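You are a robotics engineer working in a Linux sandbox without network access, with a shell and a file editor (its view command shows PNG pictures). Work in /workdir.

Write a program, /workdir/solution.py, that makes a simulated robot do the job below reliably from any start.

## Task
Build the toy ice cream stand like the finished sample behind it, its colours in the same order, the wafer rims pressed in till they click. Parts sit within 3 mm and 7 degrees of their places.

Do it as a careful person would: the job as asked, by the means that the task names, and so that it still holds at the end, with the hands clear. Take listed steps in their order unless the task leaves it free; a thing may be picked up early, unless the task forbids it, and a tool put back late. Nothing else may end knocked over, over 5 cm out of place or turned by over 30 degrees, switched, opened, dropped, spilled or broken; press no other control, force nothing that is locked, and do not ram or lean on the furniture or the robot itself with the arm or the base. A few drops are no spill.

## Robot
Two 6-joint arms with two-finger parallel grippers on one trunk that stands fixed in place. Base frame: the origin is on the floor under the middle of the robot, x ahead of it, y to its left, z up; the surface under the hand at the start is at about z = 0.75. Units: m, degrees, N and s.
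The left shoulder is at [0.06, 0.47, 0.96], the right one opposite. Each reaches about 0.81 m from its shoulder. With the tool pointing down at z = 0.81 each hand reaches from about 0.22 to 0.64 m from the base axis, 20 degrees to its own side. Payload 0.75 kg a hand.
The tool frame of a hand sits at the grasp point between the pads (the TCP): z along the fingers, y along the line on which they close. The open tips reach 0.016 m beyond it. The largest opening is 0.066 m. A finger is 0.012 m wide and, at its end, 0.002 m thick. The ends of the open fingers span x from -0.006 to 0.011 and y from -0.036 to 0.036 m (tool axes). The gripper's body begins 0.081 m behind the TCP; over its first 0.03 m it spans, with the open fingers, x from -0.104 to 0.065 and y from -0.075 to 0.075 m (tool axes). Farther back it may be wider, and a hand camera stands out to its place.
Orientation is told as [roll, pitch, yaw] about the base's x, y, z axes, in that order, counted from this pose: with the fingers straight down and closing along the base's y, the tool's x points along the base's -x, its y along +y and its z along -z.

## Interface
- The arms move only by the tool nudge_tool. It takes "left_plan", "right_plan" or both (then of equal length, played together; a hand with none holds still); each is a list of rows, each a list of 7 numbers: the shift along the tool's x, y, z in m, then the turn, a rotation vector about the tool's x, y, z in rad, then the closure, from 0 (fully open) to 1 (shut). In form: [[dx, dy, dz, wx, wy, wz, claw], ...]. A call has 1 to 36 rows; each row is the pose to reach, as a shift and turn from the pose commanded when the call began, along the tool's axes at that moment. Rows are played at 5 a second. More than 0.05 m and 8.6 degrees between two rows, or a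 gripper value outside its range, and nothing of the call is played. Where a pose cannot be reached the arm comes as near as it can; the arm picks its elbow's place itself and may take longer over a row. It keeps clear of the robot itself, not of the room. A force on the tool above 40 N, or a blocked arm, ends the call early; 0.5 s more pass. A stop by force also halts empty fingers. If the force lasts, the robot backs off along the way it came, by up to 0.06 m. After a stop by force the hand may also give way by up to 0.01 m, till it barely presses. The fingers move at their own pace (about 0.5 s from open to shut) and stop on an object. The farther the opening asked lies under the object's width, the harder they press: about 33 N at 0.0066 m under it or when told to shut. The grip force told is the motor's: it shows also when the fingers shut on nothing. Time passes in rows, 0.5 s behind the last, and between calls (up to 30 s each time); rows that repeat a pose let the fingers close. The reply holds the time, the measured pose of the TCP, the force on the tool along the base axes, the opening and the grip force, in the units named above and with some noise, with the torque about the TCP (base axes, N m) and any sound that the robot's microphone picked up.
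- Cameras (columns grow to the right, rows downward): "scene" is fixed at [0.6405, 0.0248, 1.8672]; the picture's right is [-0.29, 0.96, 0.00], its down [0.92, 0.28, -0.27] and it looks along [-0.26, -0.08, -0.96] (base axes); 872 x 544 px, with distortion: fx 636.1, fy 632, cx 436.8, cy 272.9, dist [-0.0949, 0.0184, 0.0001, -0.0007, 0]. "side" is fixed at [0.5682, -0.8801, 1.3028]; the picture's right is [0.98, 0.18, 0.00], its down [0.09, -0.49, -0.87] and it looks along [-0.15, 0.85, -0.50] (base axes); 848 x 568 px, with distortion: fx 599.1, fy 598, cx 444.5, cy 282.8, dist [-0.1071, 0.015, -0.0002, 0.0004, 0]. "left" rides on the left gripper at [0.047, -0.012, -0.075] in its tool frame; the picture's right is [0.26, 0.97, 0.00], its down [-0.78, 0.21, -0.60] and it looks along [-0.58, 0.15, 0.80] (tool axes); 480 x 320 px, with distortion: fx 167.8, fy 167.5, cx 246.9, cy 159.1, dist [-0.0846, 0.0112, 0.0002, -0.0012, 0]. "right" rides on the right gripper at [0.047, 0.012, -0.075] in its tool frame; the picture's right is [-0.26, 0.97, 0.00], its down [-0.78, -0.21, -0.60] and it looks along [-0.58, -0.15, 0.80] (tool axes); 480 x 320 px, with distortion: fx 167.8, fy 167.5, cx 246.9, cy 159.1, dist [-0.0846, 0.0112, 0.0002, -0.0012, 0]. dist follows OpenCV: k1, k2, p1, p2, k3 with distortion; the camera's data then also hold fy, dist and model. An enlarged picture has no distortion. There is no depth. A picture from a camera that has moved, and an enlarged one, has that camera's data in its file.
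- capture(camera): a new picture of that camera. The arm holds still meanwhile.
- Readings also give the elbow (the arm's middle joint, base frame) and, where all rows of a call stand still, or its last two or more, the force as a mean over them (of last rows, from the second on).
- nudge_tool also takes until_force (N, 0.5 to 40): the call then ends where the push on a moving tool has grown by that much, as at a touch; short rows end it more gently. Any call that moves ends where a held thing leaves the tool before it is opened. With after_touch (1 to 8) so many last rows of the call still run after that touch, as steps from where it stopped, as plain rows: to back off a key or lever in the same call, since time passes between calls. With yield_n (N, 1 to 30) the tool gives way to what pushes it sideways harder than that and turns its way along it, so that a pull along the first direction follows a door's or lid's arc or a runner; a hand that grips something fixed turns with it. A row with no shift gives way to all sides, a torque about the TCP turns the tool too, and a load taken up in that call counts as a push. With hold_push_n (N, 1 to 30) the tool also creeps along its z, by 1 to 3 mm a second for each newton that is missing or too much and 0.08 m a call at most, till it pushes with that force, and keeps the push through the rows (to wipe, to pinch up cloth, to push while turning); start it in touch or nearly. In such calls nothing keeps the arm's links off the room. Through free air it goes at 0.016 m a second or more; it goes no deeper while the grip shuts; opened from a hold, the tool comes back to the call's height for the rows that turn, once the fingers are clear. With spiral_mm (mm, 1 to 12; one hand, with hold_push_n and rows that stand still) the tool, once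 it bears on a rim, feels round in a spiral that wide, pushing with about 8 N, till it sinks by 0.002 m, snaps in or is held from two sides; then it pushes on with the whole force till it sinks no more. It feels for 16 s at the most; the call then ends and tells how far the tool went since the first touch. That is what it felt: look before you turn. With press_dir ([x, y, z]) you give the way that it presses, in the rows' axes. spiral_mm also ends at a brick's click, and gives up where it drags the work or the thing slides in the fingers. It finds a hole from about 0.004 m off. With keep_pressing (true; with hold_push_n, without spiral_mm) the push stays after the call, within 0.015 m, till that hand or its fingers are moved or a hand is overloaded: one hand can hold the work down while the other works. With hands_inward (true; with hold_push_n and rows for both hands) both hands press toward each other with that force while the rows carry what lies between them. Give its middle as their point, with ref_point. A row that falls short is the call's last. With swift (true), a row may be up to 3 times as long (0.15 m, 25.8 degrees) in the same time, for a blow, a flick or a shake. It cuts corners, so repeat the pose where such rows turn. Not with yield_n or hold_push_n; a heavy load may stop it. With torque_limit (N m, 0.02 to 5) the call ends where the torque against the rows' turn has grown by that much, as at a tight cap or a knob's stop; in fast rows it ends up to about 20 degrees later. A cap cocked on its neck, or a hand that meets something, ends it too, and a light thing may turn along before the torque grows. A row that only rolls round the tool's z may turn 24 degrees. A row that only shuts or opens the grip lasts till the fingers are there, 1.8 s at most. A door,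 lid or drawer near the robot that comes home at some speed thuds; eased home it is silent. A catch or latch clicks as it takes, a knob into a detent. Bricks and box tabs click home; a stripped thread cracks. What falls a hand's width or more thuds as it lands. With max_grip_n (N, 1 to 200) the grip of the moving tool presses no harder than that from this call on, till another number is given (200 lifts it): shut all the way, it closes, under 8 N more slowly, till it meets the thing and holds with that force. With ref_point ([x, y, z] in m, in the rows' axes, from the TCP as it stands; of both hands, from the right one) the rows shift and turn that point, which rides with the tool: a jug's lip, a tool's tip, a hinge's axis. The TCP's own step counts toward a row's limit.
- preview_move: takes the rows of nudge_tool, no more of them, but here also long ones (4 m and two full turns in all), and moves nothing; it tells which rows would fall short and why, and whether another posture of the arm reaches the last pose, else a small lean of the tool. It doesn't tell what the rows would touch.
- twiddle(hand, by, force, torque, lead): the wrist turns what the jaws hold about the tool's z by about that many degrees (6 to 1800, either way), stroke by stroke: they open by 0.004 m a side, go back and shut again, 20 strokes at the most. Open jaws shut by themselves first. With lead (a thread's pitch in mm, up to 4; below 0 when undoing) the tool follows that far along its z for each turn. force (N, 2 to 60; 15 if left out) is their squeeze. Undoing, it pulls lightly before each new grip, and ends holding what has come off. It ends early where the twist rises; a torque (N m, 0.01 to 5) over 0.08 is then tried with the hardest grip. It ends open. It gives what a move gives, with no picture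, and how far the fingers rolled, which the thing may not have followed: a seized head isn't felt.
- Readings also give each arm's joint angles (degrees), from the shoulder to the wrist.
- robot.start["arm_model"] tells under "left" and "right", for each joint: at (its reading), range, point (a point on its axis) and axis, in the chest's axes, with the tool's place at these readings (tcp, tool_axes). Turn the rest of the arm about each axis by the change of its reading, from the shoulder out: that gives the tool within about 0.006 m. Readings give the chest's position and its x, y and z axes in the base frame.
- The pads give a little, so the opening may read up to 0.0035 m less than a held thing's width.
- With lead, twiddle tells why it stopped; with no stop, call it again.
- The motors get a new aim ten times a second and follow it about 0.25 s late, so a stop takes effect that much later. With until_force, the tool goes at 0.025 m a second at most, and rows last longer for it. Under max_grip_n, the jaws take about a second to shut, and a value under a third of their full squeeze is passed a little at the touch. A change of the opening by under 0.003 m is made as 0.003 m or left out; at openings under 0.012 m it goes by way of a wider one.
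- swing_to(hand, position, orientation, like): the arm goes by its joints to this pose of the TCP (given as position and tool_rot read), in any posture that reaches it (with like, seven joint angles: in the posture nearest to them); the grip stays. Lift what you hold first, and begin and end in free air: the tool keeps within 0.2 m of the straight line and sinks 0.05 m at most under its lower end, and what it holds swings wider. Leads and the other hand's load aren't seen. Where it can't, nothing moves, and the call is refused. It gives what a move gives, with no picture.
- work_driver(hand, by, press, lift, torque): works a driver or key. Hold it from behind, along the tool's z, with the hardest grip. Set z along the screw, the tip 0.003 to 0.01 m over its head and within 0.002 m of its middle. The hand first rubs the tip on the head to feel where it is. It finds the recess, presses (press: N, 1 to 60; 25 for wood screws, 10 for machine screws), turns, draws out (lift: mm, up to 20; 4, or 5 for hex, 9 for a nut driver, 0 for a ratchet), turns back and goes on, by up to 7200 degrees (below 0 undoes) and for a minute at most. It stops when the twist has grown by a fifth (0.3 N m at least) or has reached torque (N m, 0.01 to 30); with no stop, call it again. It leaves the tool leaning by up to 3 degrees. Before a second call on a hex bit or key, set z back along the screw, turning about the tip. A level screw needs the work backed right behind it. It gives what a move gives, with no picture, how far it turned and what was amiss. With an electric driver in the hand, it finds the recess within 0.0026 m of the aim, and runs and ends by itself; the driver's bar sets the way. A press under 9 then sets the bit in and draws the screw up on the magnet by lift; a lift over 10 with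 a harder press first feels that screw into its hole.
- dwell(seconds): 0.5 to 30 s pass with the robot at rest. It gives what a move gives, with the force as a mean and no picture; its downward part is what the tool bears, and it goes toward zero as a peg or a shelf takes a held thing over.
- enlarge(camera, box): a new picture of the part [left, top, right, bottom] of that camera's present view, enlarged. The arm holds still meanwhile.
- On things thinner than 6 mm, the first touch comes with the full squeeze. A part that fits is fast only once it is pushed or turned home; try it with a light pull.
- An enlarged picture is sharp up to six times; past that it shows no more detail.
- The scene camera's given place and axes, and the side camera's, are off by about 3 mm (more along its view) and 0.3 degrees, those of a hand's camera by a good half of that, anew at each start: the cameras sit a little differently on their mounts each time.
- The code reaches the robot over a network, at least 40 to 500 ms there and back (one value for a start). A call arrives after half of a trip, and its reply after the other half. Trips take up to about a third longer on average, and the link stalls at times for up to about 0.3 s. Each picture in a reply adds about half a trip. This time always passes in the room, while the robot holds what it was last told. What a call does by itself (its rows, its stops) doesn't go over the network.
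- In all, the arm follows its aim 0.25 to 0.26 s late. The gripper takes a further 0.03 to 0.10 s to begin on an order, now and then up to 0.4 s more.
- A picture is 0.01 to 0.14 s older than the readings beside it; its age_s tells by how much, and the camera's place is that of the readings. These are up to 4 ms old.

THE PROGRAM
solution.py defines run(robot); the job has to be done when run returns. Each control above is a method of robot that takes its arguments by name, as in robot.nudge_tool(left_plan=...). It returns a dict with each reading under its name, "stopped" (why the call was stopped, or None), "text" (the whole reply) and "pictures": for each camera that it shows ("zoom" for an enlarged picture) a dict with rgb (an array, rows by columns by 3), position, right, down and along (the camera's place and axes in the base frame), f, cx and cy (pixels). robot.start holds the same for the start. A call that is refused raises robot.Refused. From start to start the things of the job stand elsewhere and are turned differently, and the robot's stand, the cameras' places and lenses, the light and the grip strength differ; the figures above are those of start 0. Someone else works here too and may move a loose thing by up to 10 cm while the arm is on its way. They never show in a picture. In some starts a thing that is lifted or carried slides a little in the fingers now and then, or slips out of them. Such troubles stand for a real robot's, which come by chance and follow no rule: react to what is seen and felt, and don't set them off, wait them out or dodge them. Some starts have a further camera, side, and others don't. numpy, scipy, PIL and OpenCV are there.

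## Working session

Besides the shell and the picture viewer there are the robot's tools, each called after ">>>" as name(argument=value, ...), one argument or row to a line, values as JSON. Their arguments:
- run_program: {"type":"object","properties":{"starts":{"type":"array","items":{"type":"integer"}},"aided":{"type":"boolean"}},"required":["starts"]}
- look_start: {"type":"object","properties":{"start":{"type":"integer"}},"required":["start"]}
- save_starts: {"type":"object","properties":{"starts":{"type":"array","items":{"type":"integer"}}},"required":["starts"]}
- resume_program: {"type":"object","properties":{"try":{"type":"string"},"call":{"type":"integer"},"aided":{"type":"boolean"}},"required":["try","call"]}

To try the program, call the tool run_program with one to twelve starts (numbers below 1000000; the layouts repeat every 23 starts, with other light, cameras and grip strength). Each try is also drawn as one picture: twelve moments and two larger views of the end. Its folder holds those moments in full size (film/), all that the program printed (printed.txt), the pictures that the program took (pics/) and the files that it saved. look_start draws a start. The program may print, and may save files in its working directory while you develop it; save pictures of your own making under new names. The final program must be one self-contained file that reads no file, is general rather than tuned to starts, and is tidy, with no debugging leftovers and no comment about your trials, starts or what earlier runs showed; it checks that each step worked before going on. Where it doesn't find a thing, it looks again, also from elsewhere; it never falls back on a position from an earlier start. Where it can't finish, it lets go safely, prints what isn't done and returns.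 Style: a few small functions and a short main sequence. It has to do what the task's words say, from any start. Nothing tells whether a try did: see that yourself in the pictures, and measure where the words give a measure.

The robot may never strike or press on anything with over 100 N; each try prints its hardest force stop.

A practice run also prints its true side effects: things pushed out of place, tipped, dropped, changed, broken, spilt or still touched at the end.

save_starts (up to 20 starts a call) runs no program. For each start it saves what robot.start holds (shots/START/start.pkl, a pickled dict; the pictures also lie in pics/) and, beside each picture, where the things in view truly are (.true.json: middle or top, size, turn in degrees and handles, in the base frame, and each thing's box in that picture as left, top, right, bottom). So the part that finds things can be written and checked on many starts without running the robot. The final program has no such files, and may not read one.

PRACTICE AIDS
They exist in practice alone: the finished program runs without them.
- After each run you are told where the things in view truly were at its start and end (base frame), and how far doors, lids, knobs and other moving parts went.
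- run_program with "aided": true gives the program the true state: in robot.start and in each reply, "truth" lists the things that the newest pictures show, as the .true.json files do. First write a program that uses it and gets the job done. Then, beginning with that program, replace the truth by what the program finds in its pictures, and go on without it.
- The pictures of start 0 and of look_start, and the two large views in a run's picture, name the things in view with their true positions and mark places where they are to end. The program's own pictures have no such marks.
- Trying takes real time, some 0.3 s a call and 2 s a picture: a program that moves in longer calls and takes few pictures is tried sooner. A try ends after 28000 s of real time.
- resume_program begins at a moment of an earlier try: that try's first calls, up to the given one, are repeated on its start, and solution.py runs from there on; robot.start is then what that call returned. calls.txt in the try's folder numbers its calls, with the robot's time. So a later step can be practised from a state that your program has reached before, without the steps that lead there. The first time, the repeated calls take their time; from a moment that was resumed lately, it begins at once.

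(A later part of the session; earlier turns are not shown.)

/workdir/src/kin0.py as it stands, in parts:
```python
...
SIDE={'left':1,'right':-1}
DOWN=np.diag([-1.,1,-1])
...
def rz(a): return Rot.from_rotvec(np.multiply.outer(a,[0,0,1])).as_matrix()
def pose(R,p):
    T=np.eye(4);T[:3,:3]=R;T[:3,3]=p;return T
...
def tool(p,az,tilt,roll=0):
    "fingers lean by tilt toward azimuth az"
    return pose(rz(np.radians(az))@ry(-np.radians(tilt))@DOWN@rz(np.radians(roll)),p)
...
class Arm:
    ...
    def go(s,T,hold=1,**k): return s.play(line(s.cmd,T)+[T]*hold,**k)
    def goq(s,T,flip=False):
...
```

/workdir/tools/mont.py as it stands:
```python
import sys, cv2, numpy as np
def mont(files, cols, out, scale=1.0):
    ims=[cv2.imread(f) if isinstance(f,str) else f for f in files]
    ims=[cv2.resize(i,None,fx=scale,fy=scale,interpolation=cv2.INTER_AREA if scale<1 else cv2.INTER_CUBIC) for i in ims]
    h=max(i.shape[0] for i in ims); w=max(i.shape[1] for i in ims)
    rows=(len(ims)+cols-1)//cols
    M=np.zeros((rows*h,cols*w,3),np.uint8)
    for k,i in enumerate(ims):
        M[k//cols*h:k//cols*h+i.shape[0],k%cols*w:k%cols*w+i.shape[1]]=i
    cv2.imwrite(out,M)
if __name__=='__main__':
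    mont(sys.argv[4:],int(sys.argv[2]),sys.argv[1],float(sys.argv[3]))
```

View /workdir/v/a.png

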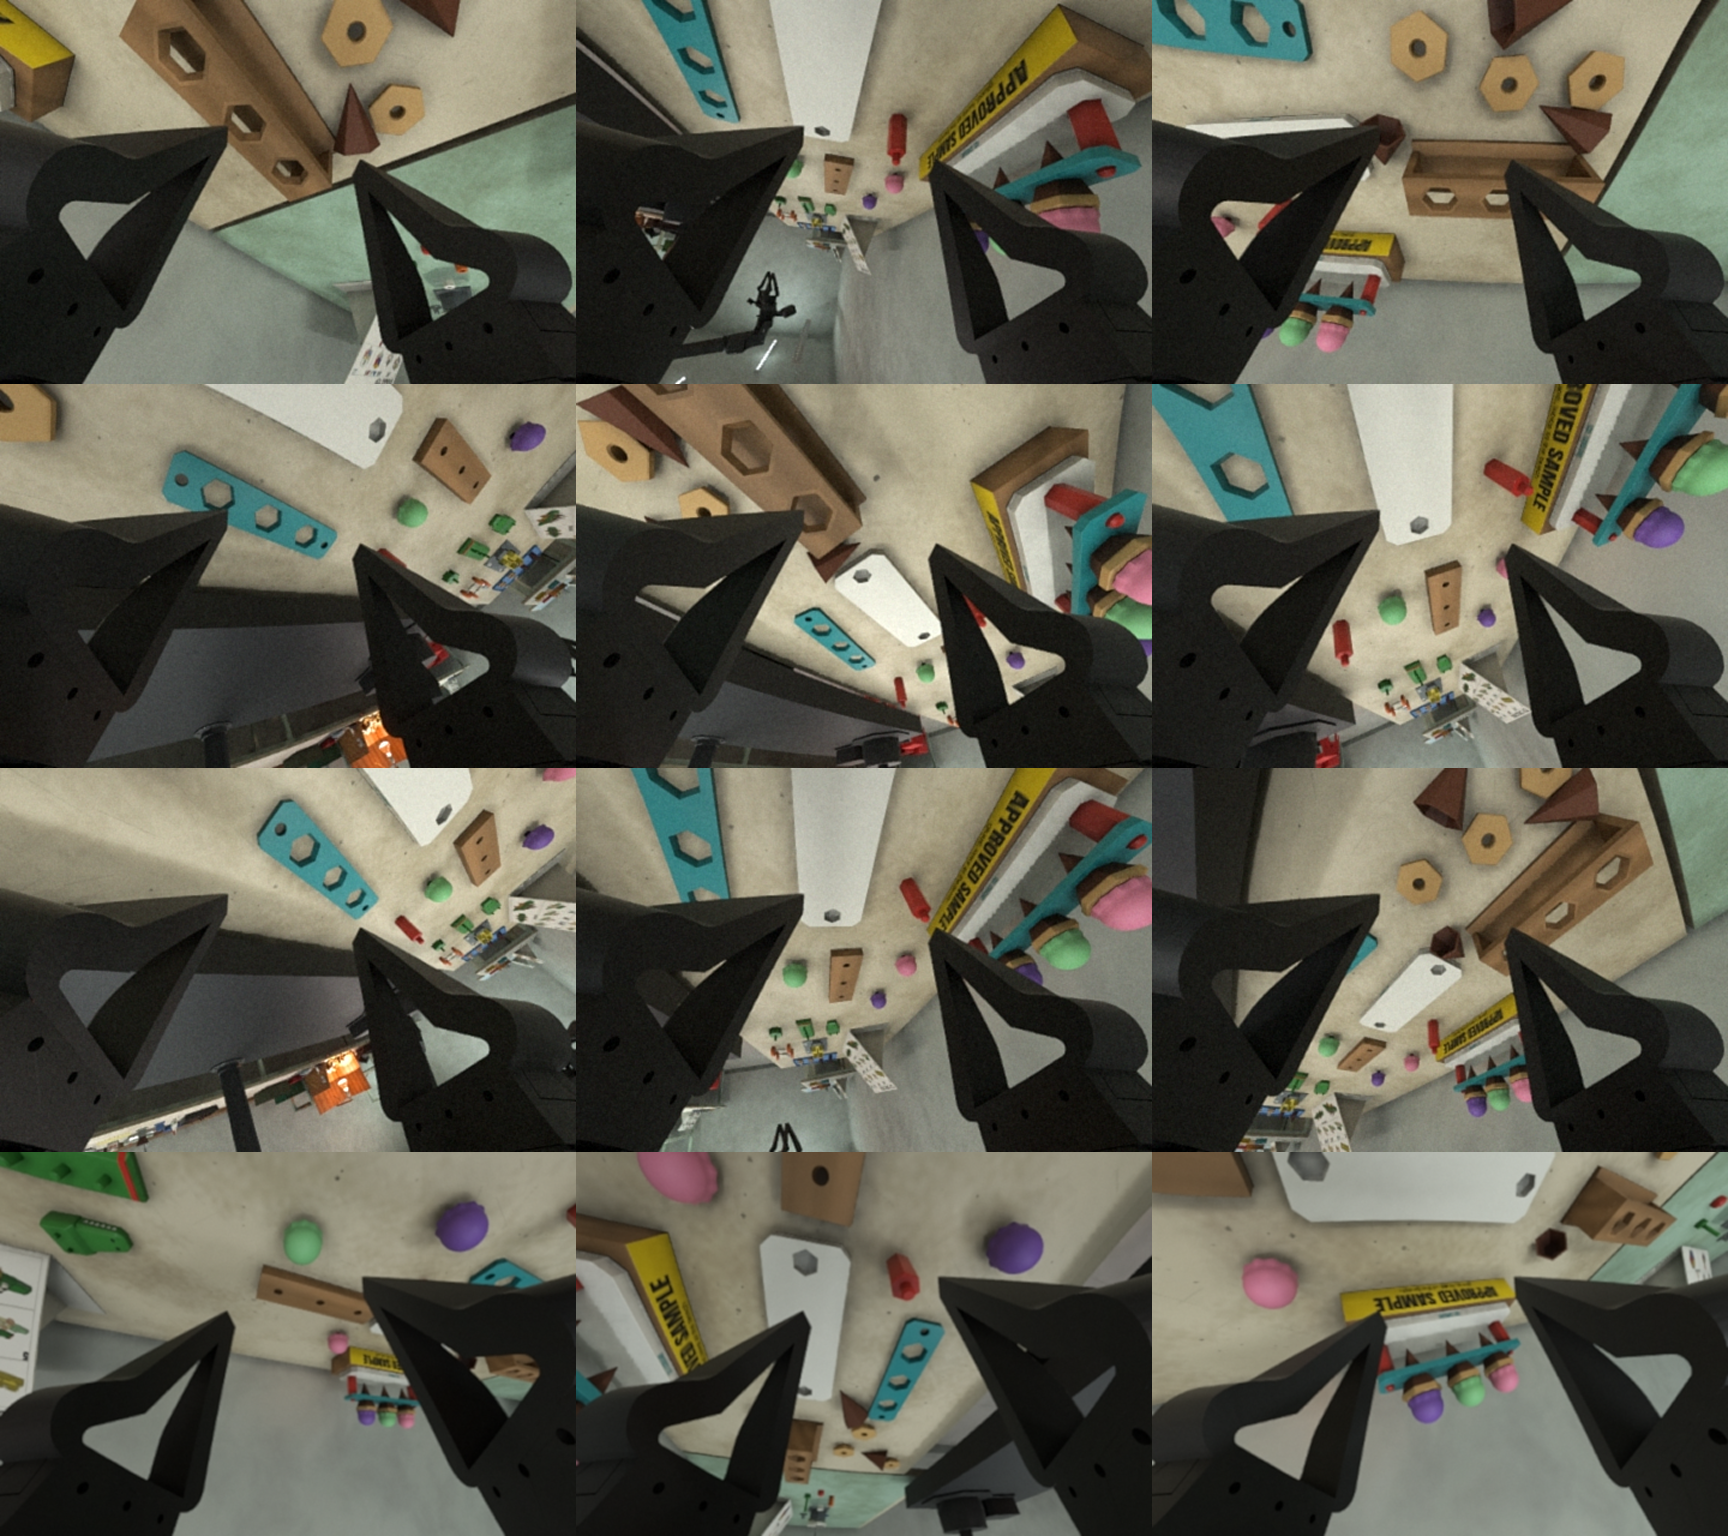

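```bash
cd /workdir; cat > solution.py <<'E'
import sys; sys.path.insert(0,'/workdir/src')
from kin0 import *
import pickle
def run(robot):
    arms={h:Arm(robot,h) for h in SIDE}
    out=[]
    def zoom(cam,P,size,tag):
        c=robot.capture(camera=cam)['pictures'][cam] if cam in SIDE else robot.start['pictures'][cam]
        d=np.array(P)-c['position']; z=d@c['along']
        x,y=(d@c['right'])/z,(d@c['down'])/z; k=1+c['dist'][0]*(x*x+y*y)+c['dist'][1]*(x*x+y*y)**2
        u,v=c['cx']+c['f']*x*k,c['cy']+c['f']*y*k
        w=size*.5*c['f']/z
        try: out.append((tag,robot.enlarge(camera=cam,box=[int(max(0,u-w*1.5)),int(max(0,v-w)),int(min(c['rgb'].shape[1],u+w*1.5)),int(min(c['rgb'].shape[0],v+w))])['pictures']['zoom'],arms['right'].r))
        except robot.Refused as e: print(tag,e)
    L,R=arms['left'],arms['right']
    L.goq(tool([.3,.62,1.05],30,0))
    tr=robot.capture(camera='scene')['truth']
    s=robot.start['pictures']['side']['position']
    base=[t for t in tr if t['name']=='stand base'][0]['centre']
    P=np.array([.45,-.15,1.02]) if s[1]<0 else np.array([.4,-.05,1.02])
    az=np.degrees(np.arctan2(s[1]-P[1],s[0]-P[0]))
    az=(az+90)%180-90
    for roll,claw in [(0,0),(90,0),(90,1)]:
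        R.claw=claw; R.goq(tool(P,(az+roll+90)%180-90,0)); R.go(R.cmd,hold=3)
        zoom('side',P+[0,0,.075],.24,f'grip{roll}_{claw}')
    R.claw=0
    R.goq(tool([.36,-.1,.95],30,0))
    R.goq(tool([base[0]-.1,base[1]-.08,.90],20,15))
    zoom('right',[base[0]-.046,base[1],.758],.1,'basefront')
    zoom('right',[base[0]+.19,base[1],.81],.15,'samplefront')
    R.goq(tool([.36,-.1,1.0],30,0))
    R.goq(tool([.3,-.62,1.05],-30,0))
    zoom('scene',base,.3,'base')
    zoom('side',base,.15,'base')
    for t in tr:
        if t['name']=='ice cream scoop':
            zoom('scene',t['centre'],.1,'scoop'); zoom('side',t['centre'],.1,'scoop')
    pickle.dump(out,open('data.pkl','wb'))
    print([o[0] for o in out])
E
```

```text
(no output)
```

>>> run_program(
  starts=[8,9],
  aided=true,
)

```text
start 8: the program crashed; ended at 20 s after 12 calls; force stops 0; side effects: none; picture: runs/006_start8/film.png
truly, at the start (base frame, m): stand base middle [0.572, 0.17, 0.758], turned 86.0 degrees; cone deck middle [0.417, 0.135, 0.755], turned -80.0 degrees; stand pillar middle [0.261, 0.166, 0.79], turned 5.0 degrees; stand pillar middle [0.318, -0.127, 0.79], turned 16.0 degrees; wafer cone middle [0.608, 0.594, 0.762], turned 94.0 degrees; ice cream scoop middle [0.44, -0.067, 0.776], turned -162.0 degrees; wafer cone middle [0.402, 0.303, 0.762], turned 47.0 degrees; ice cream scoop middle [0.643, -0.105, 0.776], turned 4.0 degrees; wafer cone middle [0.333, 0.221, 0.762], turned -177.0 degrees; ice cream scoop middle [0.634, -0.261, 0.776], turned 38.0 degrees; wafer rim middle [0.314, 0.467, 0.758], turned -99.0 degrees; wafer rim middle [0.41, 0.48, 0.758], turned -68.0 degrees; wafer rim middle [0.341, 0.371, 0.758], turned -45.0 degrees; wooden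 cone stand middle [0.537, 0.45, 0.783], turned -90.0 degrees; peg board middle [0.537, -0.15, 0.759], turned -90.0 degrees; approved sample middle [0.752, 0.15, 0.846], turned -90.0 degrees
truly, at the end (base frame, m): stand base middle [0.572, 0.17, 0.758], turned 86.0 degrees; cone deck middle [0.417, 0.135, 0.755], turned -80.0 degrees; stand pillar middle [0.261, 0.166, 0.79], turned 5.0 degrees; stand pillar middle [0.318, -0.127, 0.79], turned 16.0 degrees; wafer cone middle [0.608, 0.594, 0.762], turned 94.0 degrees; ice cream scoop middle [0.44, -0.067, 0.776], turned -162.0 degrees; wafer cone middle [0.402, 0.303, 0.762], turned 47.0 degrees; ice cream scoop middle [0.643, -0.105, 0.776], turned 4.0 degrees; wafer cone middle [0.333, 0.221, 0.762], turned -177.0 degrees; ice cream scoop middle [0.634, -0.261, 0.776], turned 38.0 degrees; wafer rim middle [0.314, 0.467, 0.758], turned -99.0 degrees; wafer rim middle [0.41, 0.48, 0.758], turned -68.0 degrees; wafer rim middle [0.341, 0.371, 0.758], turned -45.0 degrees; peg board middle [0.537, -0.15, 0.759], turned -90.0 degrees; wooden cone stand middle [0.537, 0.45, 0.783], turned -90.0 degrees; end cap middle [0.458, 0.885, 0.76], turned -90.0 degrees
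Traceback (most recent call last):
  File "solution.py", line 28, in run
    R.goq(tool([base[0]-.1,base[1]-.08,.90],20,15))
    ~~~~~^^^^^^^^^^^^^^^^^^^^^^^^^^^^^^^^^^^^^^^^^^
  File "/workdir/src/kin0.py", line 58, in goq
    Ts=[fk(s.h,q0+(q1-q0)*k/n) for k in range(n+1)]
                   ~~^~~
TypeError: unsupported operand type(s) for -: 'NoneType' and 'float'

start 9: the program ran to its end; ended at 41 s after 27 calls; force stops 0; side effects: none; picture: runs/006_start9/film.png
truly, at the start (base frame, m): stand base middle [0.517, -0.07, 0.758], turned -90.0 degrees; cone deck middle [0.364, -0.043, 0.755], turned 70.0 degrees; stand pillar middle [0.62, -0.206, 0.79], turned -125.0 degrees; stand pillar middle [0.465, -0.299, 0.79], turned 45.0 degrees; wafer cone middle [0.404, 0.251, 0.762], turned -150.0 degrees; ice cream scoop middle [0.694, -0.569, 0.774], turned 12.0 degrees; wafer cone middle [0.297, 0.199, 0.767], turned 10.0 degrees; ice cream scoop middle [0.602, -0.27, 0.773], turned 64.0 degrees; wafer cone middle [0.49, 0.093, 0.762], turned -106.0 degrees; ice cream scoop middle [0.369, -0.329, 0.776], turned -64.0 degrees; wafer rim middle [0.404, 0.36, 0.758], turned -176.0 degrees; wafer rim middle [0.332, 0.248, 0.758], turned -71.0 degrees; wafer rim middle [0.353, 0.164, 0.758], turned -55.0 degrees; peg board middle [0.593, -0.364, 0.759], turned -62.0 degrees; wooden cone stand middle [0.537, 0.25, 0.783], turned -90.0 degrees; approved sample middle [0.752, -0.05, 0.846], turned -90.0 degrees
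truly, at the end (base frame, m): stand base middle [0.517, -0.07, 0.758], turned -90.0 degrees; cone deck middle [0.364, -0.043, 0.755], turned 70.0 degrees; stand pillar middle [0.62, -0.206, 0.79], turned -125.0 degrees; stand pillar middle [0.465, -0.299, 0.79], turned 45.0 degrees; wafer cone middle [0.404, 0.251, 0.762], turned -150.0 degrees; ice cream scoop middle [0.694, -0.569, 0.774], turned 12.0 degrees; wafer cone middle [0.297, 0.199, 0.767], turned 10.0 degrees; ice cream scoop middle [0.602, -0.27, 0.773], turned 64.0 degrees; wafer cone middle [0.49, 0.093, 0.762], turned -106.0 degrees; ice cream scoop middle [0.369, -0.329, 0.776], turned -64.0 degrees; wafer rim middle [0.404, 0.36, 0.758], turned -176.0 degrees; wafer rim middle [0.332, 0.248, 0.758], turned -71.0 degrees; wafer rim middle [0.353, 0.164, 0.758], turned -55.0 degrees; crocodile tail middle [0.324, -0.7, 0.77], turned -94.0 degrees; crocodile back middle [0.427, -0.69, 0.768], turned -88.0 degrees; end cap middle [0.458, 0.685, 0.76], turned -90.0 degrees
['grip0_0', 'grip90_0', 'grip90_1', 'basefront', 'samplefront', 'base', 'base', 'scoop', 'scoop', 'scoop', 'scoop', 'scoop', 'scoop']
```

```bash
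cd /workdir; python3 - <<'E'
import sys,pickle,cv2; sys.path.insert(0,'tools')
from mont import mont
d=pickle.load(open('runs/006_start9/data.pkl','rb'))
ims=[cv2.resize(o[1]['rgb'][...,::-1],(660,440)) for o in d]
for i in range(3): ims[i]=(255*(ims[i]/255.)**.55).astype('uint8')
mont(ims[:5]+ims[6:12],3,'v/a.png')
E
```

```text
(no output)
```

View /workdir/v/a.png

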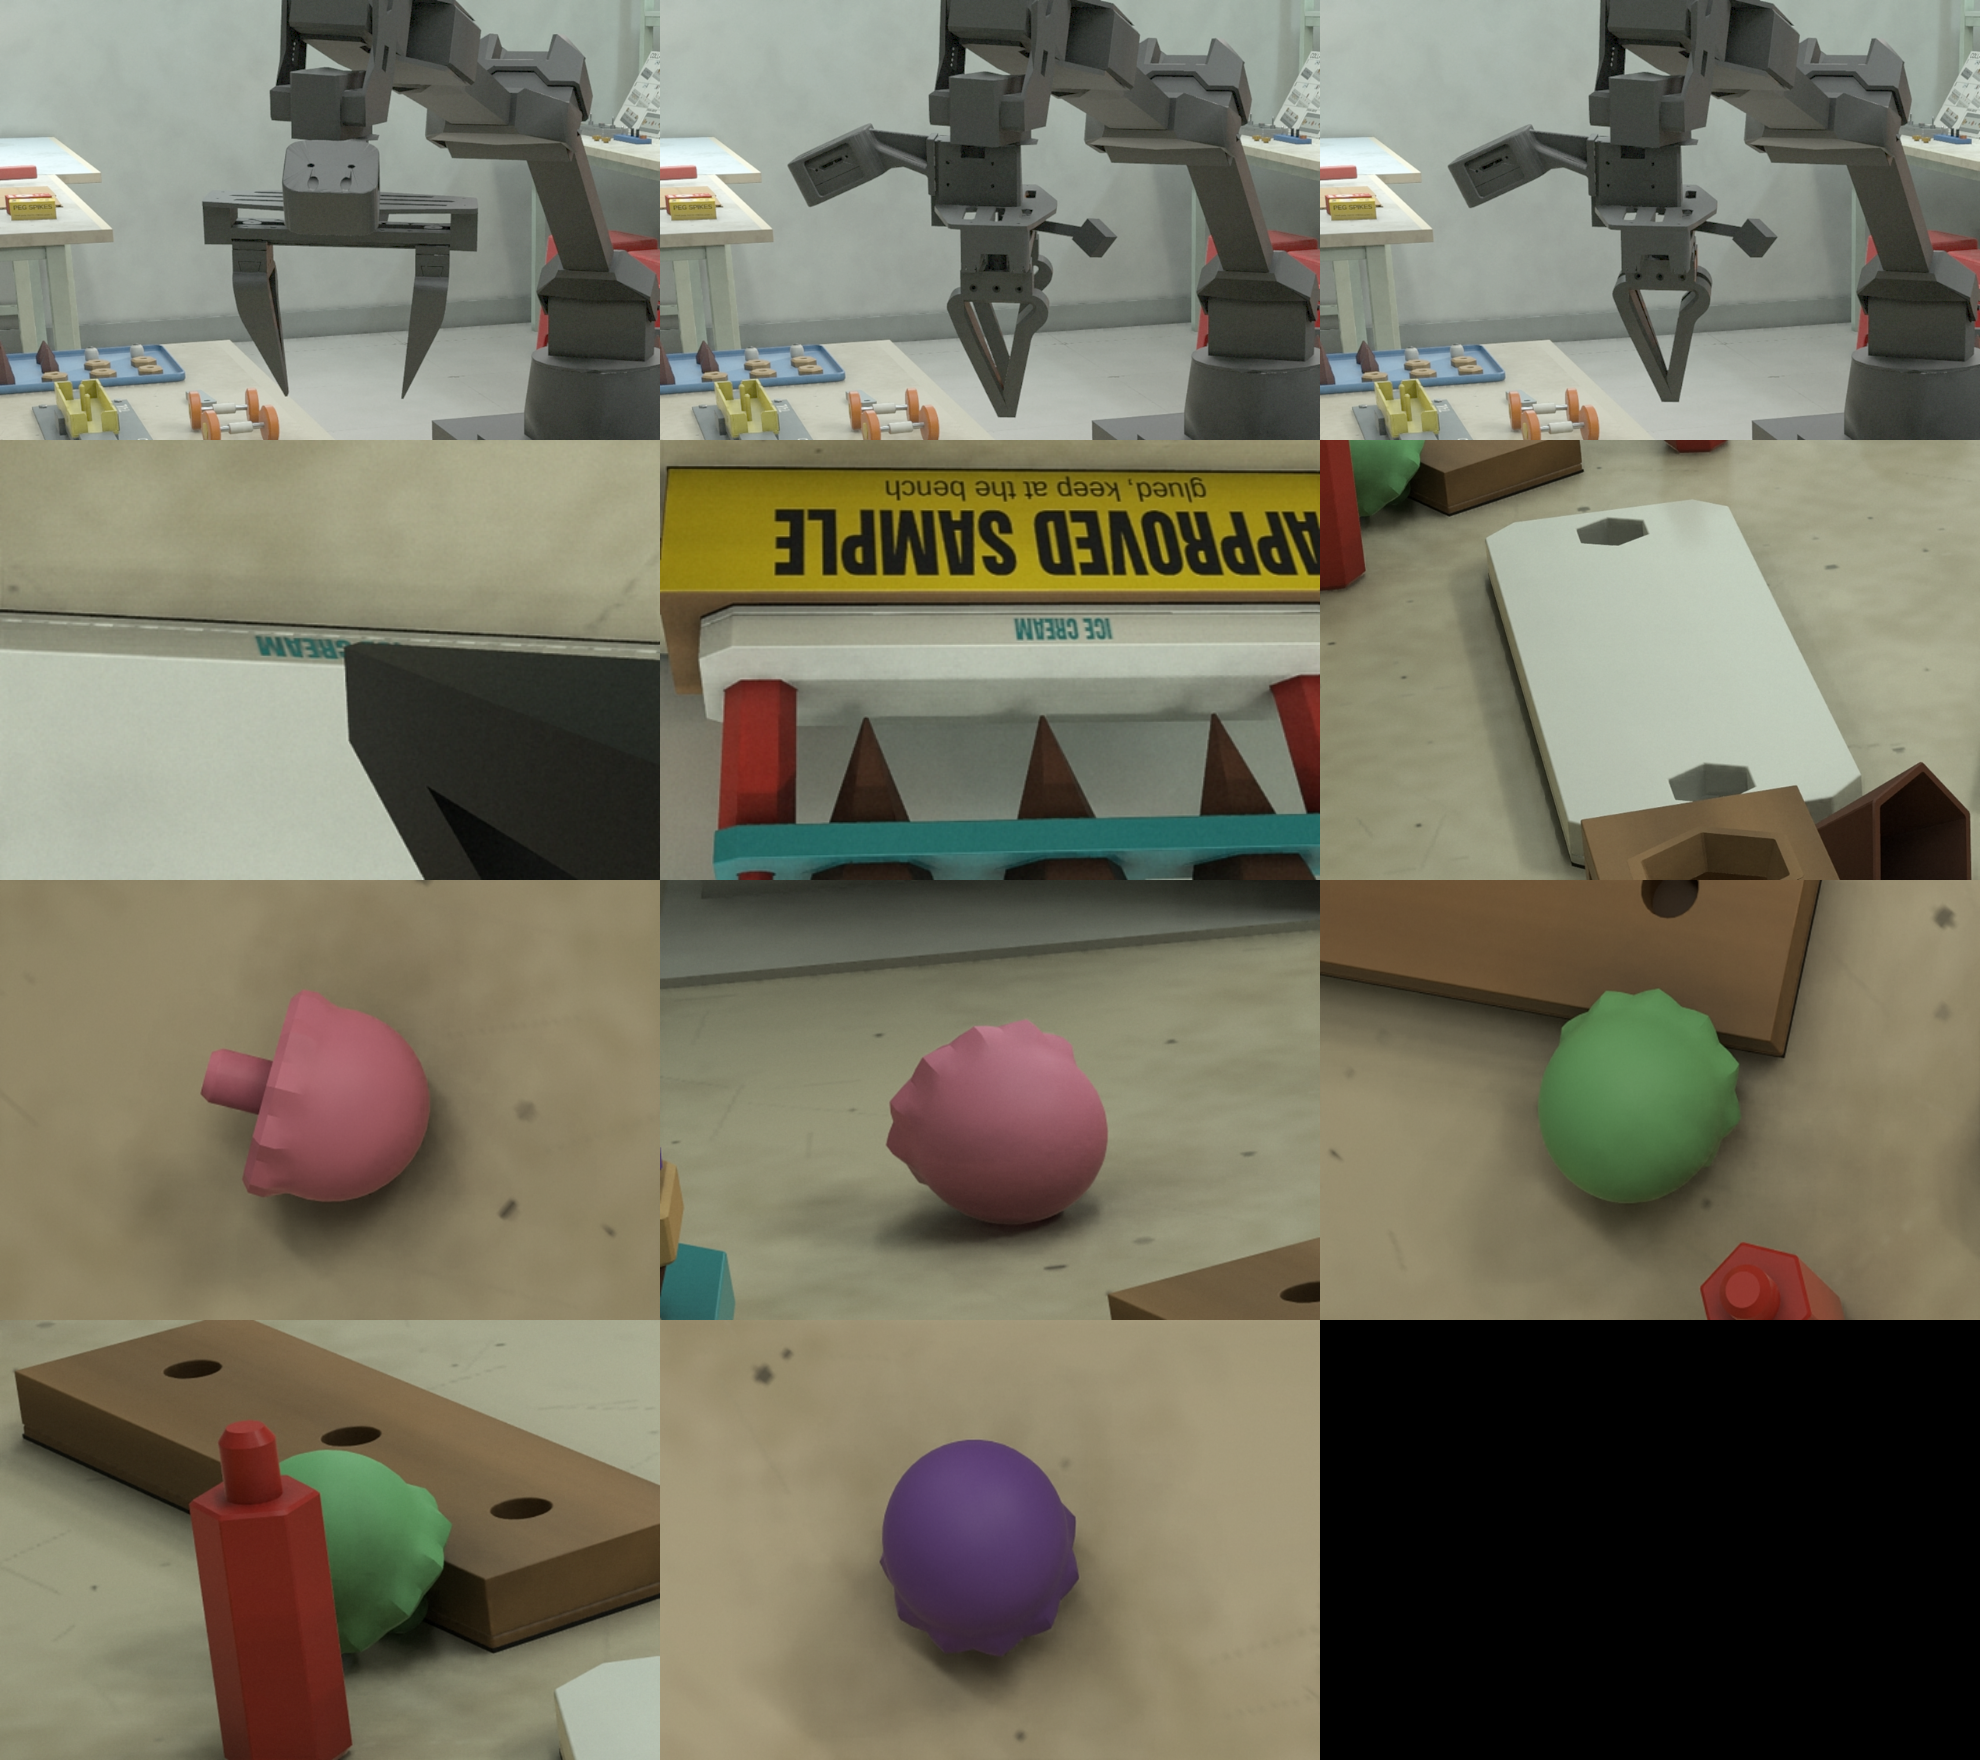

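```bash
cd /workdir
python3 - <<'E'
import json,pickle,numpy as np,cv2
np.set_printoptions(precision=2,suppress=True,linewidth=180)
for s in (20,21,22):
    t=json.load(open(f'shots/{s}/pics/000_scene.true.json'))['things']
    print(s,[(o['name'].split()[-1],*o['centre'],o['yaw'],o['tilt']) for o in t])
def proj(c,P):
    d=np.array(P)-c['position']; z=d@c['along']; x,y=(d@c['right'])/z,(d@c['down'])/z; k=1+c['dist'][0]*(x*x+y*y)+c['dist'][1]*(x*x+y*y)**2
    return c['cx']+c['f']*x*k,c['cy']+c['fy']*y*k
img=np.full((900,1200,3),255,np.uint8)
acc={}
for s in range(40):
    d=pickle.load(open(f'shots/{s}/start.pkl','rb'))
    for cam in ['scene','side']:
        c=d['pictures'][cam]; im=cv2.blur(c['rgb'].astype(np.float32),(3,3))+1
        t=json.load(open(f'shots/{s}/pics/000_{cam}.true.json'))['things']
        g=np.stack(np.meshgrid(np.linspace(.28,.68,30),np.linspace(-.4,.4,60),[.75]),-1).reshape(-1,3)
        u,v=proj(c,g); ok=(u>0)&(v>0)&(u<im.shape[1]-1)&(v<im.shape[0]-1)
        px=im[v[ok].astype(int),u[ok].astype(int)]; px=px[px[:,1]>np.percentile(px[:,1],35)]
        tab=np.median(np.log(px),0)
        if cam=='scene' and s<12: print(s,np.exp(tab))
        for o in t:
            n=o['name']; P=np.array(o['centre']); a=np.radians(o['yaw']); ax=np.array([np.cos(a),np.sin(a),0])
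            if n=='cone deck': P=P+ax*.032+[0,0,.005]
            if n=='wafer rim': P=P+ax*.017+[0,0,.008]
            if n=='wooden cone stand': P=P+ax*.032+[0,0,.033]
            if n=='peg board': P=P+ax*.032+[0,0,.009]
            if n=='ice cream scoop': P=P+[0,0,.005]
            u,v=proj(c,P)
            if not(0<u<im.shape[1]-1 and 0<v<im.shape[0]-1): continue
            l=np.log(im[int(v),int(u)])-tab
            f=np.array([l[0]-l[1],l[2]-l[1],l.mean()])
            if n=='ice cream scoop': n+=' green' if f[0]<-.2 else ' purple' if f[1]>.6 else ' pink'
            acc.setdefault((n,cam),[]).append(f)
for k,v in sorted(acc.items()):
    v=np.array(v); print(k,len(v),np.percentile(v,10,axis=0),np.median(v,0),np.percentile(v,90,axis=0))
E
```

```text
20 [('base', 0.588, 0.083, 0.758, -113.0, 0), ('deck', 0.396, 0.037, 0.755, -91.0, 0), ('pillar', 0.253, -0.049, 0.79, 67.0, 0), ('pillar', 0.444, -0.175, 0.79, 113.0, 0), ('cone', 0.521, 0.133, 0.762, 73.0, 72), ('scoop', 0.701, -0.226, 0.776, 9.0, 0), ('cone', 0.35, 0.121, 0.768, 115.0, 81), ('scoop', 0.416, -0.249, 0.776, 81.0, 0), ('cone', 0.418, 0.373, 0.771, 1.0, 54), ('scoop', 0.711, -0.323, 0.776, 119.0, 0), ('rim', 0.421, 0.425, 0.758, -65.0, 0), ('rim', 0.298, 0.255, 0.758, -63.0, 0), ('rim', 0.391, 0.273, 0.758, -83.0, 0), ('board', 0.537, -0.25, 0.759, -90.0, 0), ('sample', 0.752, 0.05, 0.846, -90.0, 0)]
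21 [('base', 0.484, -0.061, 0.758, -89.0, 0), ('deck', 0.371, -0.027, 0.755, -90.0, 0), ('pillar', 0.249, -0.11, 0.79, -13.0, 0), ('pillar', 0.341, -0.314, 0.79, -53.0, 0), ('cone', 0.556, 0.414, 0.762, 168.0, 72), ('scoop', 0.435, -0.464, 0.776, -41.0, 0), ('cone', 0.257, -0.025, 0.762, 58.0, 72), ('scoop', 0.39, -0.226, 0.776, -93.0, 0), ('cone', 0.398, -0.043, 0.772, 110.0, 72), ('scoop', 0.617, -0.088, 0.776, 92.0, 0), ('rim', 0.436, 0.362, 0.758, -176.0, 0), ('rim', 0.379, 0.205, 0.758, -90.0, 0), ('rim', 0.296, 0.052, 0.758, -50.0, 0), ('board', 0.537, -0.35, 0.759, -90.0, 0), ('stand', 0.537, 0.25, 0.783, -90.0, 0)]
22 [('base', 0.442, 0.029, 0.758, -92.0, 0), ('deck', 0.312, 0.042, 0.755, 101.0, 0), ('pillar', 0.396, -0.204, 0.79, 72.0, 0), ('pillar', 0.529, -0.036, 0.79, -16.0, 0), ('cone', 0.32, 0.436, 0.762, 52.0, 72), ('scoop', 0.288, -0.141, 0.776, 8.0, 0), ('cone', 0.452, 0.186, 0.762, -118.0, 72), ('scoop', 0.576, 0.13, 0.776, -113.0, 0), ('cone', 0.43, 0.498, 0.762, -132.0, 72), ('scoop', 0.292, -0.29, 0.776, 88.0, 0), ('rim', 0.445, 0.444, 0.758, -100.0, 0), ('rim', 0.336, 0.325, 0.758, -113.0, 0), ('rim', 0.416, 0.307, 0.758, -81.0, 0), ('board', 0.537, -0.25, 0.759, -90.0, 0), ('stand', 0.537, 0.35, 0.783, -90.0, 0)]
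0 [144.44 137.   115.22]
1 [178.78 168.67 139.67]
2 [174.22 154.33 124.44]
3 [137.78 133.22 111.33]
4 [143.83 139.56 122.06]
5 [137.89 136.11 110.11]
6 [140.33 133.67 108.94]
7 [174.89 166.89 139.78]
8 [156.78 157.   137.44]
9 [136.17 126.56  99.11]
10 [98.83 98.44 84.22]
11 [143.94 138.17 116.22]
('approved sample', 'scene') 8 [-0.46 -0.26 -0.88] [-0.41 -0.22 -0.33] [-0.1  -0.19 -0.15]
('approved sample', 'side') 8 [-0.95 -0.2  -2.34] [-0.15 -0.01 -1.11] [ 0.23  0.17 -0.61]
('cone deck', 'scene') 40 [-0.82  0.15 -0.62] [-0.73  0.17 -0.46] [-0.54  0.18 -0.34]
('cone deck', 'side') 40 [-1.08  0.13 -0.73] [-0.98  0.17 -0.58] [-0.43  0.19 -0.43]
('crocodile back', 'scene') 1 [-0.63 -0.49 -0.75] [-0.63 -0.49 -0.75] [-0.63 -0.49 -0.75]
('crocodile back', 'side') 2 [-0.68 -0.59 -1.13] [-0.65 -0.53 -1.03] [-0.61 -0.47 -0.92]
('crocodile head', 'scene') 1 [-0.65 -0.51 -0.82] [-0.65 -0.51 -0.82] [-0.65 -0.51 -0.82]
('crocodile head', 'side') 2 [-0.68 -0.53 -0.8 ] [-0.62 -0.47 -0.75] [-0.56 -0.4  -0.7 ]
('ice cream scoop green', 'scene') 40 [-0.47 -0.24 -0.32] [-0.45 -0.22 -0.23] [-0.42 -0.2  -0.14]
('ice cream scoop green', 'side') 39 [-0.47 -0.29 -0.6 ] [-0.45 -0.25 -0.4 ] [-0.43 -0.22 -0.31]
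('ice cream scoop pink', 'scene') 41 [ 0.37  0.28 -0.28] [ 0.44  0.31 -0.13] [ 0.47  0.32 -0.02]
('ice cream scoop pink', 'side') 42 [ 0.42  0.26 -0.5 ] [ 0.46  0.29 -0.23] [ 0.49  0.31 -0.12]
('ice cream scoop purple', 'scene') 39 [ 0.22  0.7  -0.55] [ 0.23  0.73 -0.45] [ 0.26  0.77 -0.33]
('ice cream scoop purple', 'side') 39 [ 0.23  0.7  -0.8 ] [ 0.26  0.72 -0.58] [ 0.27  0.76 -0.47]
('peg board', 'scene') 37 [ 0.17 -0.19 -0.58] [ 0.19 -0.16 -0.49] [ 0.2  -0.14 -0.45]
('peg board', 'side') 37 [ 0.17 -0.23 -0.57] [ 0.19 -0.2  -0.52] [ 0.21 -0.14 -0.43]
('stand base', 'scene') 40 [-0.06  0.09  0.19] [-0.05  0.1   0.25] [-0.04  0.11  0.29]
('stand base', 'side') 40 [-0.06  0.09  0.19] [-0.05  0.1   0.25] [-0.04  0.12  0.28]
('stand pillar', 'scene') 80 [ 0.63 -0.05 -1.04] [ 0.84  0.02 -0.84] [ 1.02  0.08 -0.63]
('stand pillar', 'side') 80 [ 0.99 -0.18 -1.27] [ 1.05 -0.12 -1.15] [ 1.1  -0.08 -1.03]
('wafer cone', 'scene') 120 [ 0.36 -0.21 -1.26] [ 0.4  -0.16 -1.11] [ 0.44 -0.1  -0.95]
('wafer cone', 'side') 120 [ 0.26 -0.24 -3.17] [ 0.35 -0.12 -1.27] [ 0.44  0.   -0.8 ]
('wafer rim', 'scene') 120 [ 0.12 -0.26 -0.37] [ 0.14 -0.24 -0.18] [ 0.16 -0.19 -0.13]
('wafer rim', 'side') 120 [ 0.13 -0.3  -0.53] [ 0.14 -0.25 -0.2 ] [ 0.17 -0.22 -0.13]
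('wooden cone stand', 'scene') 34 [ 0.16 -0.19 -0.57] [ 0.18 -0.15 -0.5 ] [ 0.2  -0.13 -0.45]
('wooden cone stand', 'side') 34 [ 0.17 -0.24 -0.63] [ 0.19 -0.18 -0.54] [ 0.21 -0.15 -0.47]
```

```bash
cd /workdir; cat > src/geo0.py <<'E'
import numpy as np, cv2
from scipy.spatial.transform import Rotation as Rot
from kin0 import *
MM=1e-3
def unit(v): return v/np.maximum(np.linalg.norm(v,axis=-1,keepdims=True),1e-12)
def apply(T,P): return P@T[:3,:3].T+T[:3,3]
def ngon(n,r,z,x=0):
    a=np.arange(n)*2*np.pi/n
    return np.c_[x+r*np.cos(a),r*np.sin(a),np.full(n,z)]*MM
def hexagon(flats,z,x=0): return ngon(6,flats/np.sqrt(3),z,x)
def slab(l,w,z,cut=0,x=0):
    a,b=l/2,w/2
    h=[(a,b-cut),(a-cut,b),(cut-a,b),(-a,b-cut)] if cut else [(a,b),(-a,b)]
    return np.array([(x+s*u,s*v,z) for s in (1,-1) for u,v in h])*MM
class Solid:
    def __init__(s,rings,smooth=False):
        V=np.array(rings); W=np.roll(V,-1,1)
        side=unit(np.cross(W[1:]-V[:-1],V[1:]-W[:-1]))
        cap=np.broadcast_to([0,0,1.],V[:1].shape)
        N=np.concatenate([-cap,side,cap])
        n=np.vstack([[0,0,-1],side.reshape(-1,3),[0,0,1]]); p=np.vstack([V[0,0],V[:-1].reshape(-1,3),V[-1,0]])
        s.planes=np.c_[n,-(n*p).sum(1)]
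        s.verts=V.reshape(-1,3); s.centre=s.verts.mean(0); s.radius=np.linalg.norm(s.verts-s.centre,axis=1).max()
        s.edges=np.concatenate([np.stack([V,W,N[:-1],N[1:]],2).reshape(-1,4,3),np.stack([V[:-1],V[1:],side,np.roll(side,1,1)],2).reshape(-1,4,3)])
def hole(ring):
    W=np.roll(ring,-1,0); up=np.broadcast_to([0,0,1.],ring.shape)
    return np.stack([ring,W,up,unit(np.cross(up,W-ring))],1)
class Shape:
    def __init__(s,solids,holes=(),step=.004,counts=None,top=False):
        s.solids=solids
        E=np.concatenate([k.edges for k in solids]+[hole(h) for h in holes])
        if top: E=E[np.minimum(E[:,0,2],E[:,1,2])>E[:,0,2].max()-1e-5]
        s.counts=n=np.maximum(1,np.round(np.linalg.norm(E[:,1]-E[:,0],axis=1)/step)).astype(int) if counts is None else counts
        t=np.concatenate([(np.arange(k)+.5)/k for k in n])[:,None]; E=np.repeat(E,n,0)
        s.P=E[:,0]*(1-t)+E[:,1]*t; s.D=unit(E[:,1]-E[:,0]); s.N1,s.N2=E[:,2],E[:,3]
        s.sharp=(s.N1*s.N2).sum(1)<.7
class View:
    def __init__(s,pic):
        s.rgb=pic['rgb'].astype(np.float32); s.h,s.w=s.rgb.shape[:2]
        U,_,Vt=np.linalg.svd(np.c_[pic['right'],pic['down'],pic['along']])
        s.T=pose(U@Vt,pic['position']); s.f=np.array([pic['f'],pic.get('fy',pic['f'])]); s.c=np.array([pic['cx'],pic['cy']]); s.dist=np.array(pic.get('dist',np.zeros(5)))
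    def project(s,P):
        Q=(P-s.T[:3,3])@s.T[:3,:3]; z=np.maximum(Q[...,2],1e-3)
        x,y=np.clip(Q[...,0]/z,-3,3),np.clip(Q[...,1]/z,-3,3); r=x*x+y*y; k1,k2,p1,p2,_=s.dist
        k=1+k1*r+k2*r*r
        return np.stack([x*k+2*p1*x*y+p2*(r+2*x*x),y*k+p1*(r+2*y*y)+2*p2*x*y],-1)*s.f+s.c
    def inside(s,uv,m=3): return (uv[...,0]>m)&(uv[...,1]>m)&(uv[...,0]<s.w-1-m)&(uv[...,1]<s.h-1-m)
def hidden(P,eye,bodies,grow=0):
    out=np.zeros(len(P),bool)
    for shape,T in bodies:
        Q=(P-T[:3,3])@T[:3,:3]; D=(eye-T[:3,3])@T[:3,:3]-Q; L=np.linalg.norm(D,axis=1); U=D/L[:,None]
        for k in shape.solids:
            t=np.clip(((k.centre-Q)*U).sum(1),0,L)
            i=np.flatnonzero(np.linalg.norm(Q+U*t[:,None]-k.centre,axis=1)<k.radius+grow)
            if not len(i): continue
            a=Q[i]@k.planes[:,:3].T+k.planes[:,3]-grow; b=U[i]@k.planes[:,:3].T
            t=-a/np.where(np.abs(b)<1e-9,1e-9,b)
            out[i]|=np.maximum(np.where(b<0,t,0).max(1),0)<np.minimum(np.where(b>=0,t,9).min(1),L[i])
    return out
def contour(shape,T,view,others=()):
    eye=view.T[:3,3]; e=unit((eye-T[:3,3])@T[:3,:3]-shape.P)
    a,b=(e*shape.N1).sum(1),(e*shape.N2).sum(1)
    rim=a*b<0
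    i=np.flatnonzero(rim|(shape.sharp&(np.minimum(a,b)>.15)))
    P=apply(T,shape.P[i]); uv=view.project(P)
    ok=view.inside(uv)&~hidden(P,eye,[(shape,T)],-2e-4)&~hidden(P,eye,others,5e-4)
    i,P,uv=i[ok],P[ok],uv[ok]
    d=unit(view.project(P+shape.D[i]@T[:3,:3].T*1e-4)-uv); n=np.c_[d[:,1],-d[:,0]]
    o=view.project(P+(shape.N1+shape.N2)[i]@T[:3,:3].T*1e-4)-uv
    n*=np.where((o*n).sum(1)<0,-1,1)[:,None]
    return i,P,uv,n,rim[i]
def grad_edges(view,uv,n,reach):
    s=np.arange(-reach-1,reach+1.01,.5); t=np.c_[n[:,1],-n[:,0]]; prof=0
    for k in (-1,0,1):
        m=(uv[:,None]+k*t[:,None]+s[None,:,None]*n[:,None]).astype(np.float32)
        prof=prof+cv2.remap(view.rgb,m,None,cv2.INTER_LINEAR,borderMode=cv2.BORDER_REPLICATE)/3
    g=np.linalg.norm(prof[:,3:]-prof[:,:-3],axis=2); s=(s[3:]+s[:-3])/2
    j=np.argmax((g*np.exp(-.5*(s/reach)**2))[:,1:-1],1)+1; r=np.arange(len(g))
    a,b,c=g[r,j-1],g[r,j],g[r,j+1]
    return s[j]+.5*np.clip(.5*(a-c)/np.minimum(a-2*b+c,-1e-6),-1,1),b*(b>=np.maximum(a,c))
def twist(x,pivot):
    R=Rot.from_rotvec(x[3:]).as_matrix(); return pose(R,pivot+x[:3]-R@pivot)
def draw(view,bodies,scale=1,extra=(),gamma=1):
    im=cv2.resize((255*(view.rgb[...,::-1]/255)**gamma).astype(np.uint8),None,fx=scale,fy=scale,interpolation=cv2.INTER_CUBIC)
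    for k,(sh,T) in enumerate(bodies):
        i,P,uv,n,rim=contour(sh,T,view,list(bodies[:k])+list(bodies[k+1:])+list(extra))
        for p,r in zip((uv+.5)*scale-.5,rim): cv2.circle(im,tuple(np.round(p*16).astype(int)),14,(0,255,255) if r else (255,255,0),-1,cv2.LINE_AA,4)
    return im
E
cat > tools/dims.py <<'E'
import sys,pickle; sys.path[:0]=['/workdir/src','/workdir/tools']
from geo0 import *
from mont import mont
from scipy.optimize import least_squares
np.set_printoptions(precision=2,suppress=True,linewidth=170)
def dome(R,zc,z0):
    return [ngon(24,R*np.cos(a)*1.005,zc+R*np.sin(a)) for a in np.radians([-24,-12,0,12,24,36,48,60,72,84])]
B={
'stand base':(dict(l=260,w=92,h=16,c=10,sx=107,sf=27),lambda p,**k:Shape([Solid([slab(p['l'],p['w'],z,p['c']) for z in (0,p['h'])])],[hexagon(p['sf'],p['h'],s*p['sx']) for s in (1,-1)],top=True,**k)),
'cone deck':(dict(l=244,w=56,h=10,c=8,sx=107,r=7,hx=65,hf=38),lambda p,**k:Shape([Solid([slab(p['l'],p['w'],z,p['c']) for z in (0,p['h'])])],[hexagon(p['hf'],p['h'],s*p['hx']) for s in (1,0,-1)]+[ngon(16,p['r'],p['h'],s*p['sx']) for s in (1,-1)],**k)),
'stand pillar':(dict(f=24,h=64,r=6,rt=4,hc=77,H=80,c=.7),lambda p,**k:Shape([Solid([hexagon(p['f'],0),hexagon(p['f'],p['h']-p['c']),hexagon(p['f']-2*p['c'],p['h'])]),Solid([ngon(16,p['r'],p['h']),ngon(16,p['r'],p['hc']),ngon(16,p['rt'],p['H'])])],step=.002,**k)),
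'wafer cone':(dict(f=48,h=70,t=1,fi=42),lambda p,**k:Shape([Solid([hexagon(p['t'],0),hexagon(p['f'],p['h'])])],[hexagon(p['fi'],p['h'])],step=.002,**k)),
'wafer rim':(dict(f=51,h=17,z=8,p0=35,p1=41,c=1,r=8),lambda p,**k:Shape([Solid([hexagon(p['p0'],0),hexagon(p['p1'],p['z'])]),Solid([hexagon(p['f'],p['z']),hexagon(p['f'],p['h']-p['c']),hexagon(p['f']-2*p['c'],p['h'])])],[ngon(16,p['r'],p['h'])],step=.002,**k)),
'ice cream scoop':(dict(R=22,zc=29.5,z0=15,r0=21,r1=22.5,z1=17,r=6),lambda p,**k:Shape([Solid(dome(p['R'],p['zc'],0)),Solid([ngon(24,p['r0'],p['z0']),ngon(24,p['r1'],p['z1']),ngon(24,20.3,22)]),Solid([ngon(16,4,0),ngon(16,p['r'],2.5),ngon(16,p['r'],p['z0'])])],step=.003,**k)),
'wooden cone stand':(dict(l=216,w=56,h=66,t=10,hx=65,hf=38,bl=216,bw=84,bh=6,e=10),lambda p,**k:Shape([Solid([slab(p['l'],p['w'],z) for z in (p['h']-p['t'],p['h'])]),Solid([slab(p['bl'],p['bw'],z) for z in (0,p['bh'])])]+[Solid([slab(p['e'],p['w'],z,0,s*(p['l']-p['e'])/2) for z in (p['bh'],p['h']-p['t'])]) for s in (1,-1)],[hexagon(p['hf'],p['h'],s*p['hx']) for s in (1,0,-1)],**k)),
'peg board':(dict(l=216,w=64,h=19,hx=65,r=7),lambda p,**k:Shape([Solid([slab(p['l'],p['w'],z) for z in (0,p['h'])])],[ngon(16,p['r'],p['h'],s*p['hx']) for s in (1,0,-1)],**k)),
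}
def truepose(t,view=None,sh=None):
    return pose(rz(np.radians(t['yaw'])),[*t['centre'][:2],.75])
if __name__=='__main__':
    d=pickle.load(open('/workdir/runs/005_start0/data.pkl','rb')); ims=[]
    for k,t in enumerate(d['truth']):
        if t['name'] in B and t['name']!='wafer cone' and t['name'] not in [u['name'] for u in d['truth'][:k]]:
            for j in (0,1):
                v=View(d['zooms'][2*k+j][2]); p,b=B[t['name']]
                ims.append(draw(v,[(b(p),truepose(t))]))
    mont(ims,4,'/workdir/v/a.png',.55)
E
python3 tools/dims.py
```

```text
(no output)
```

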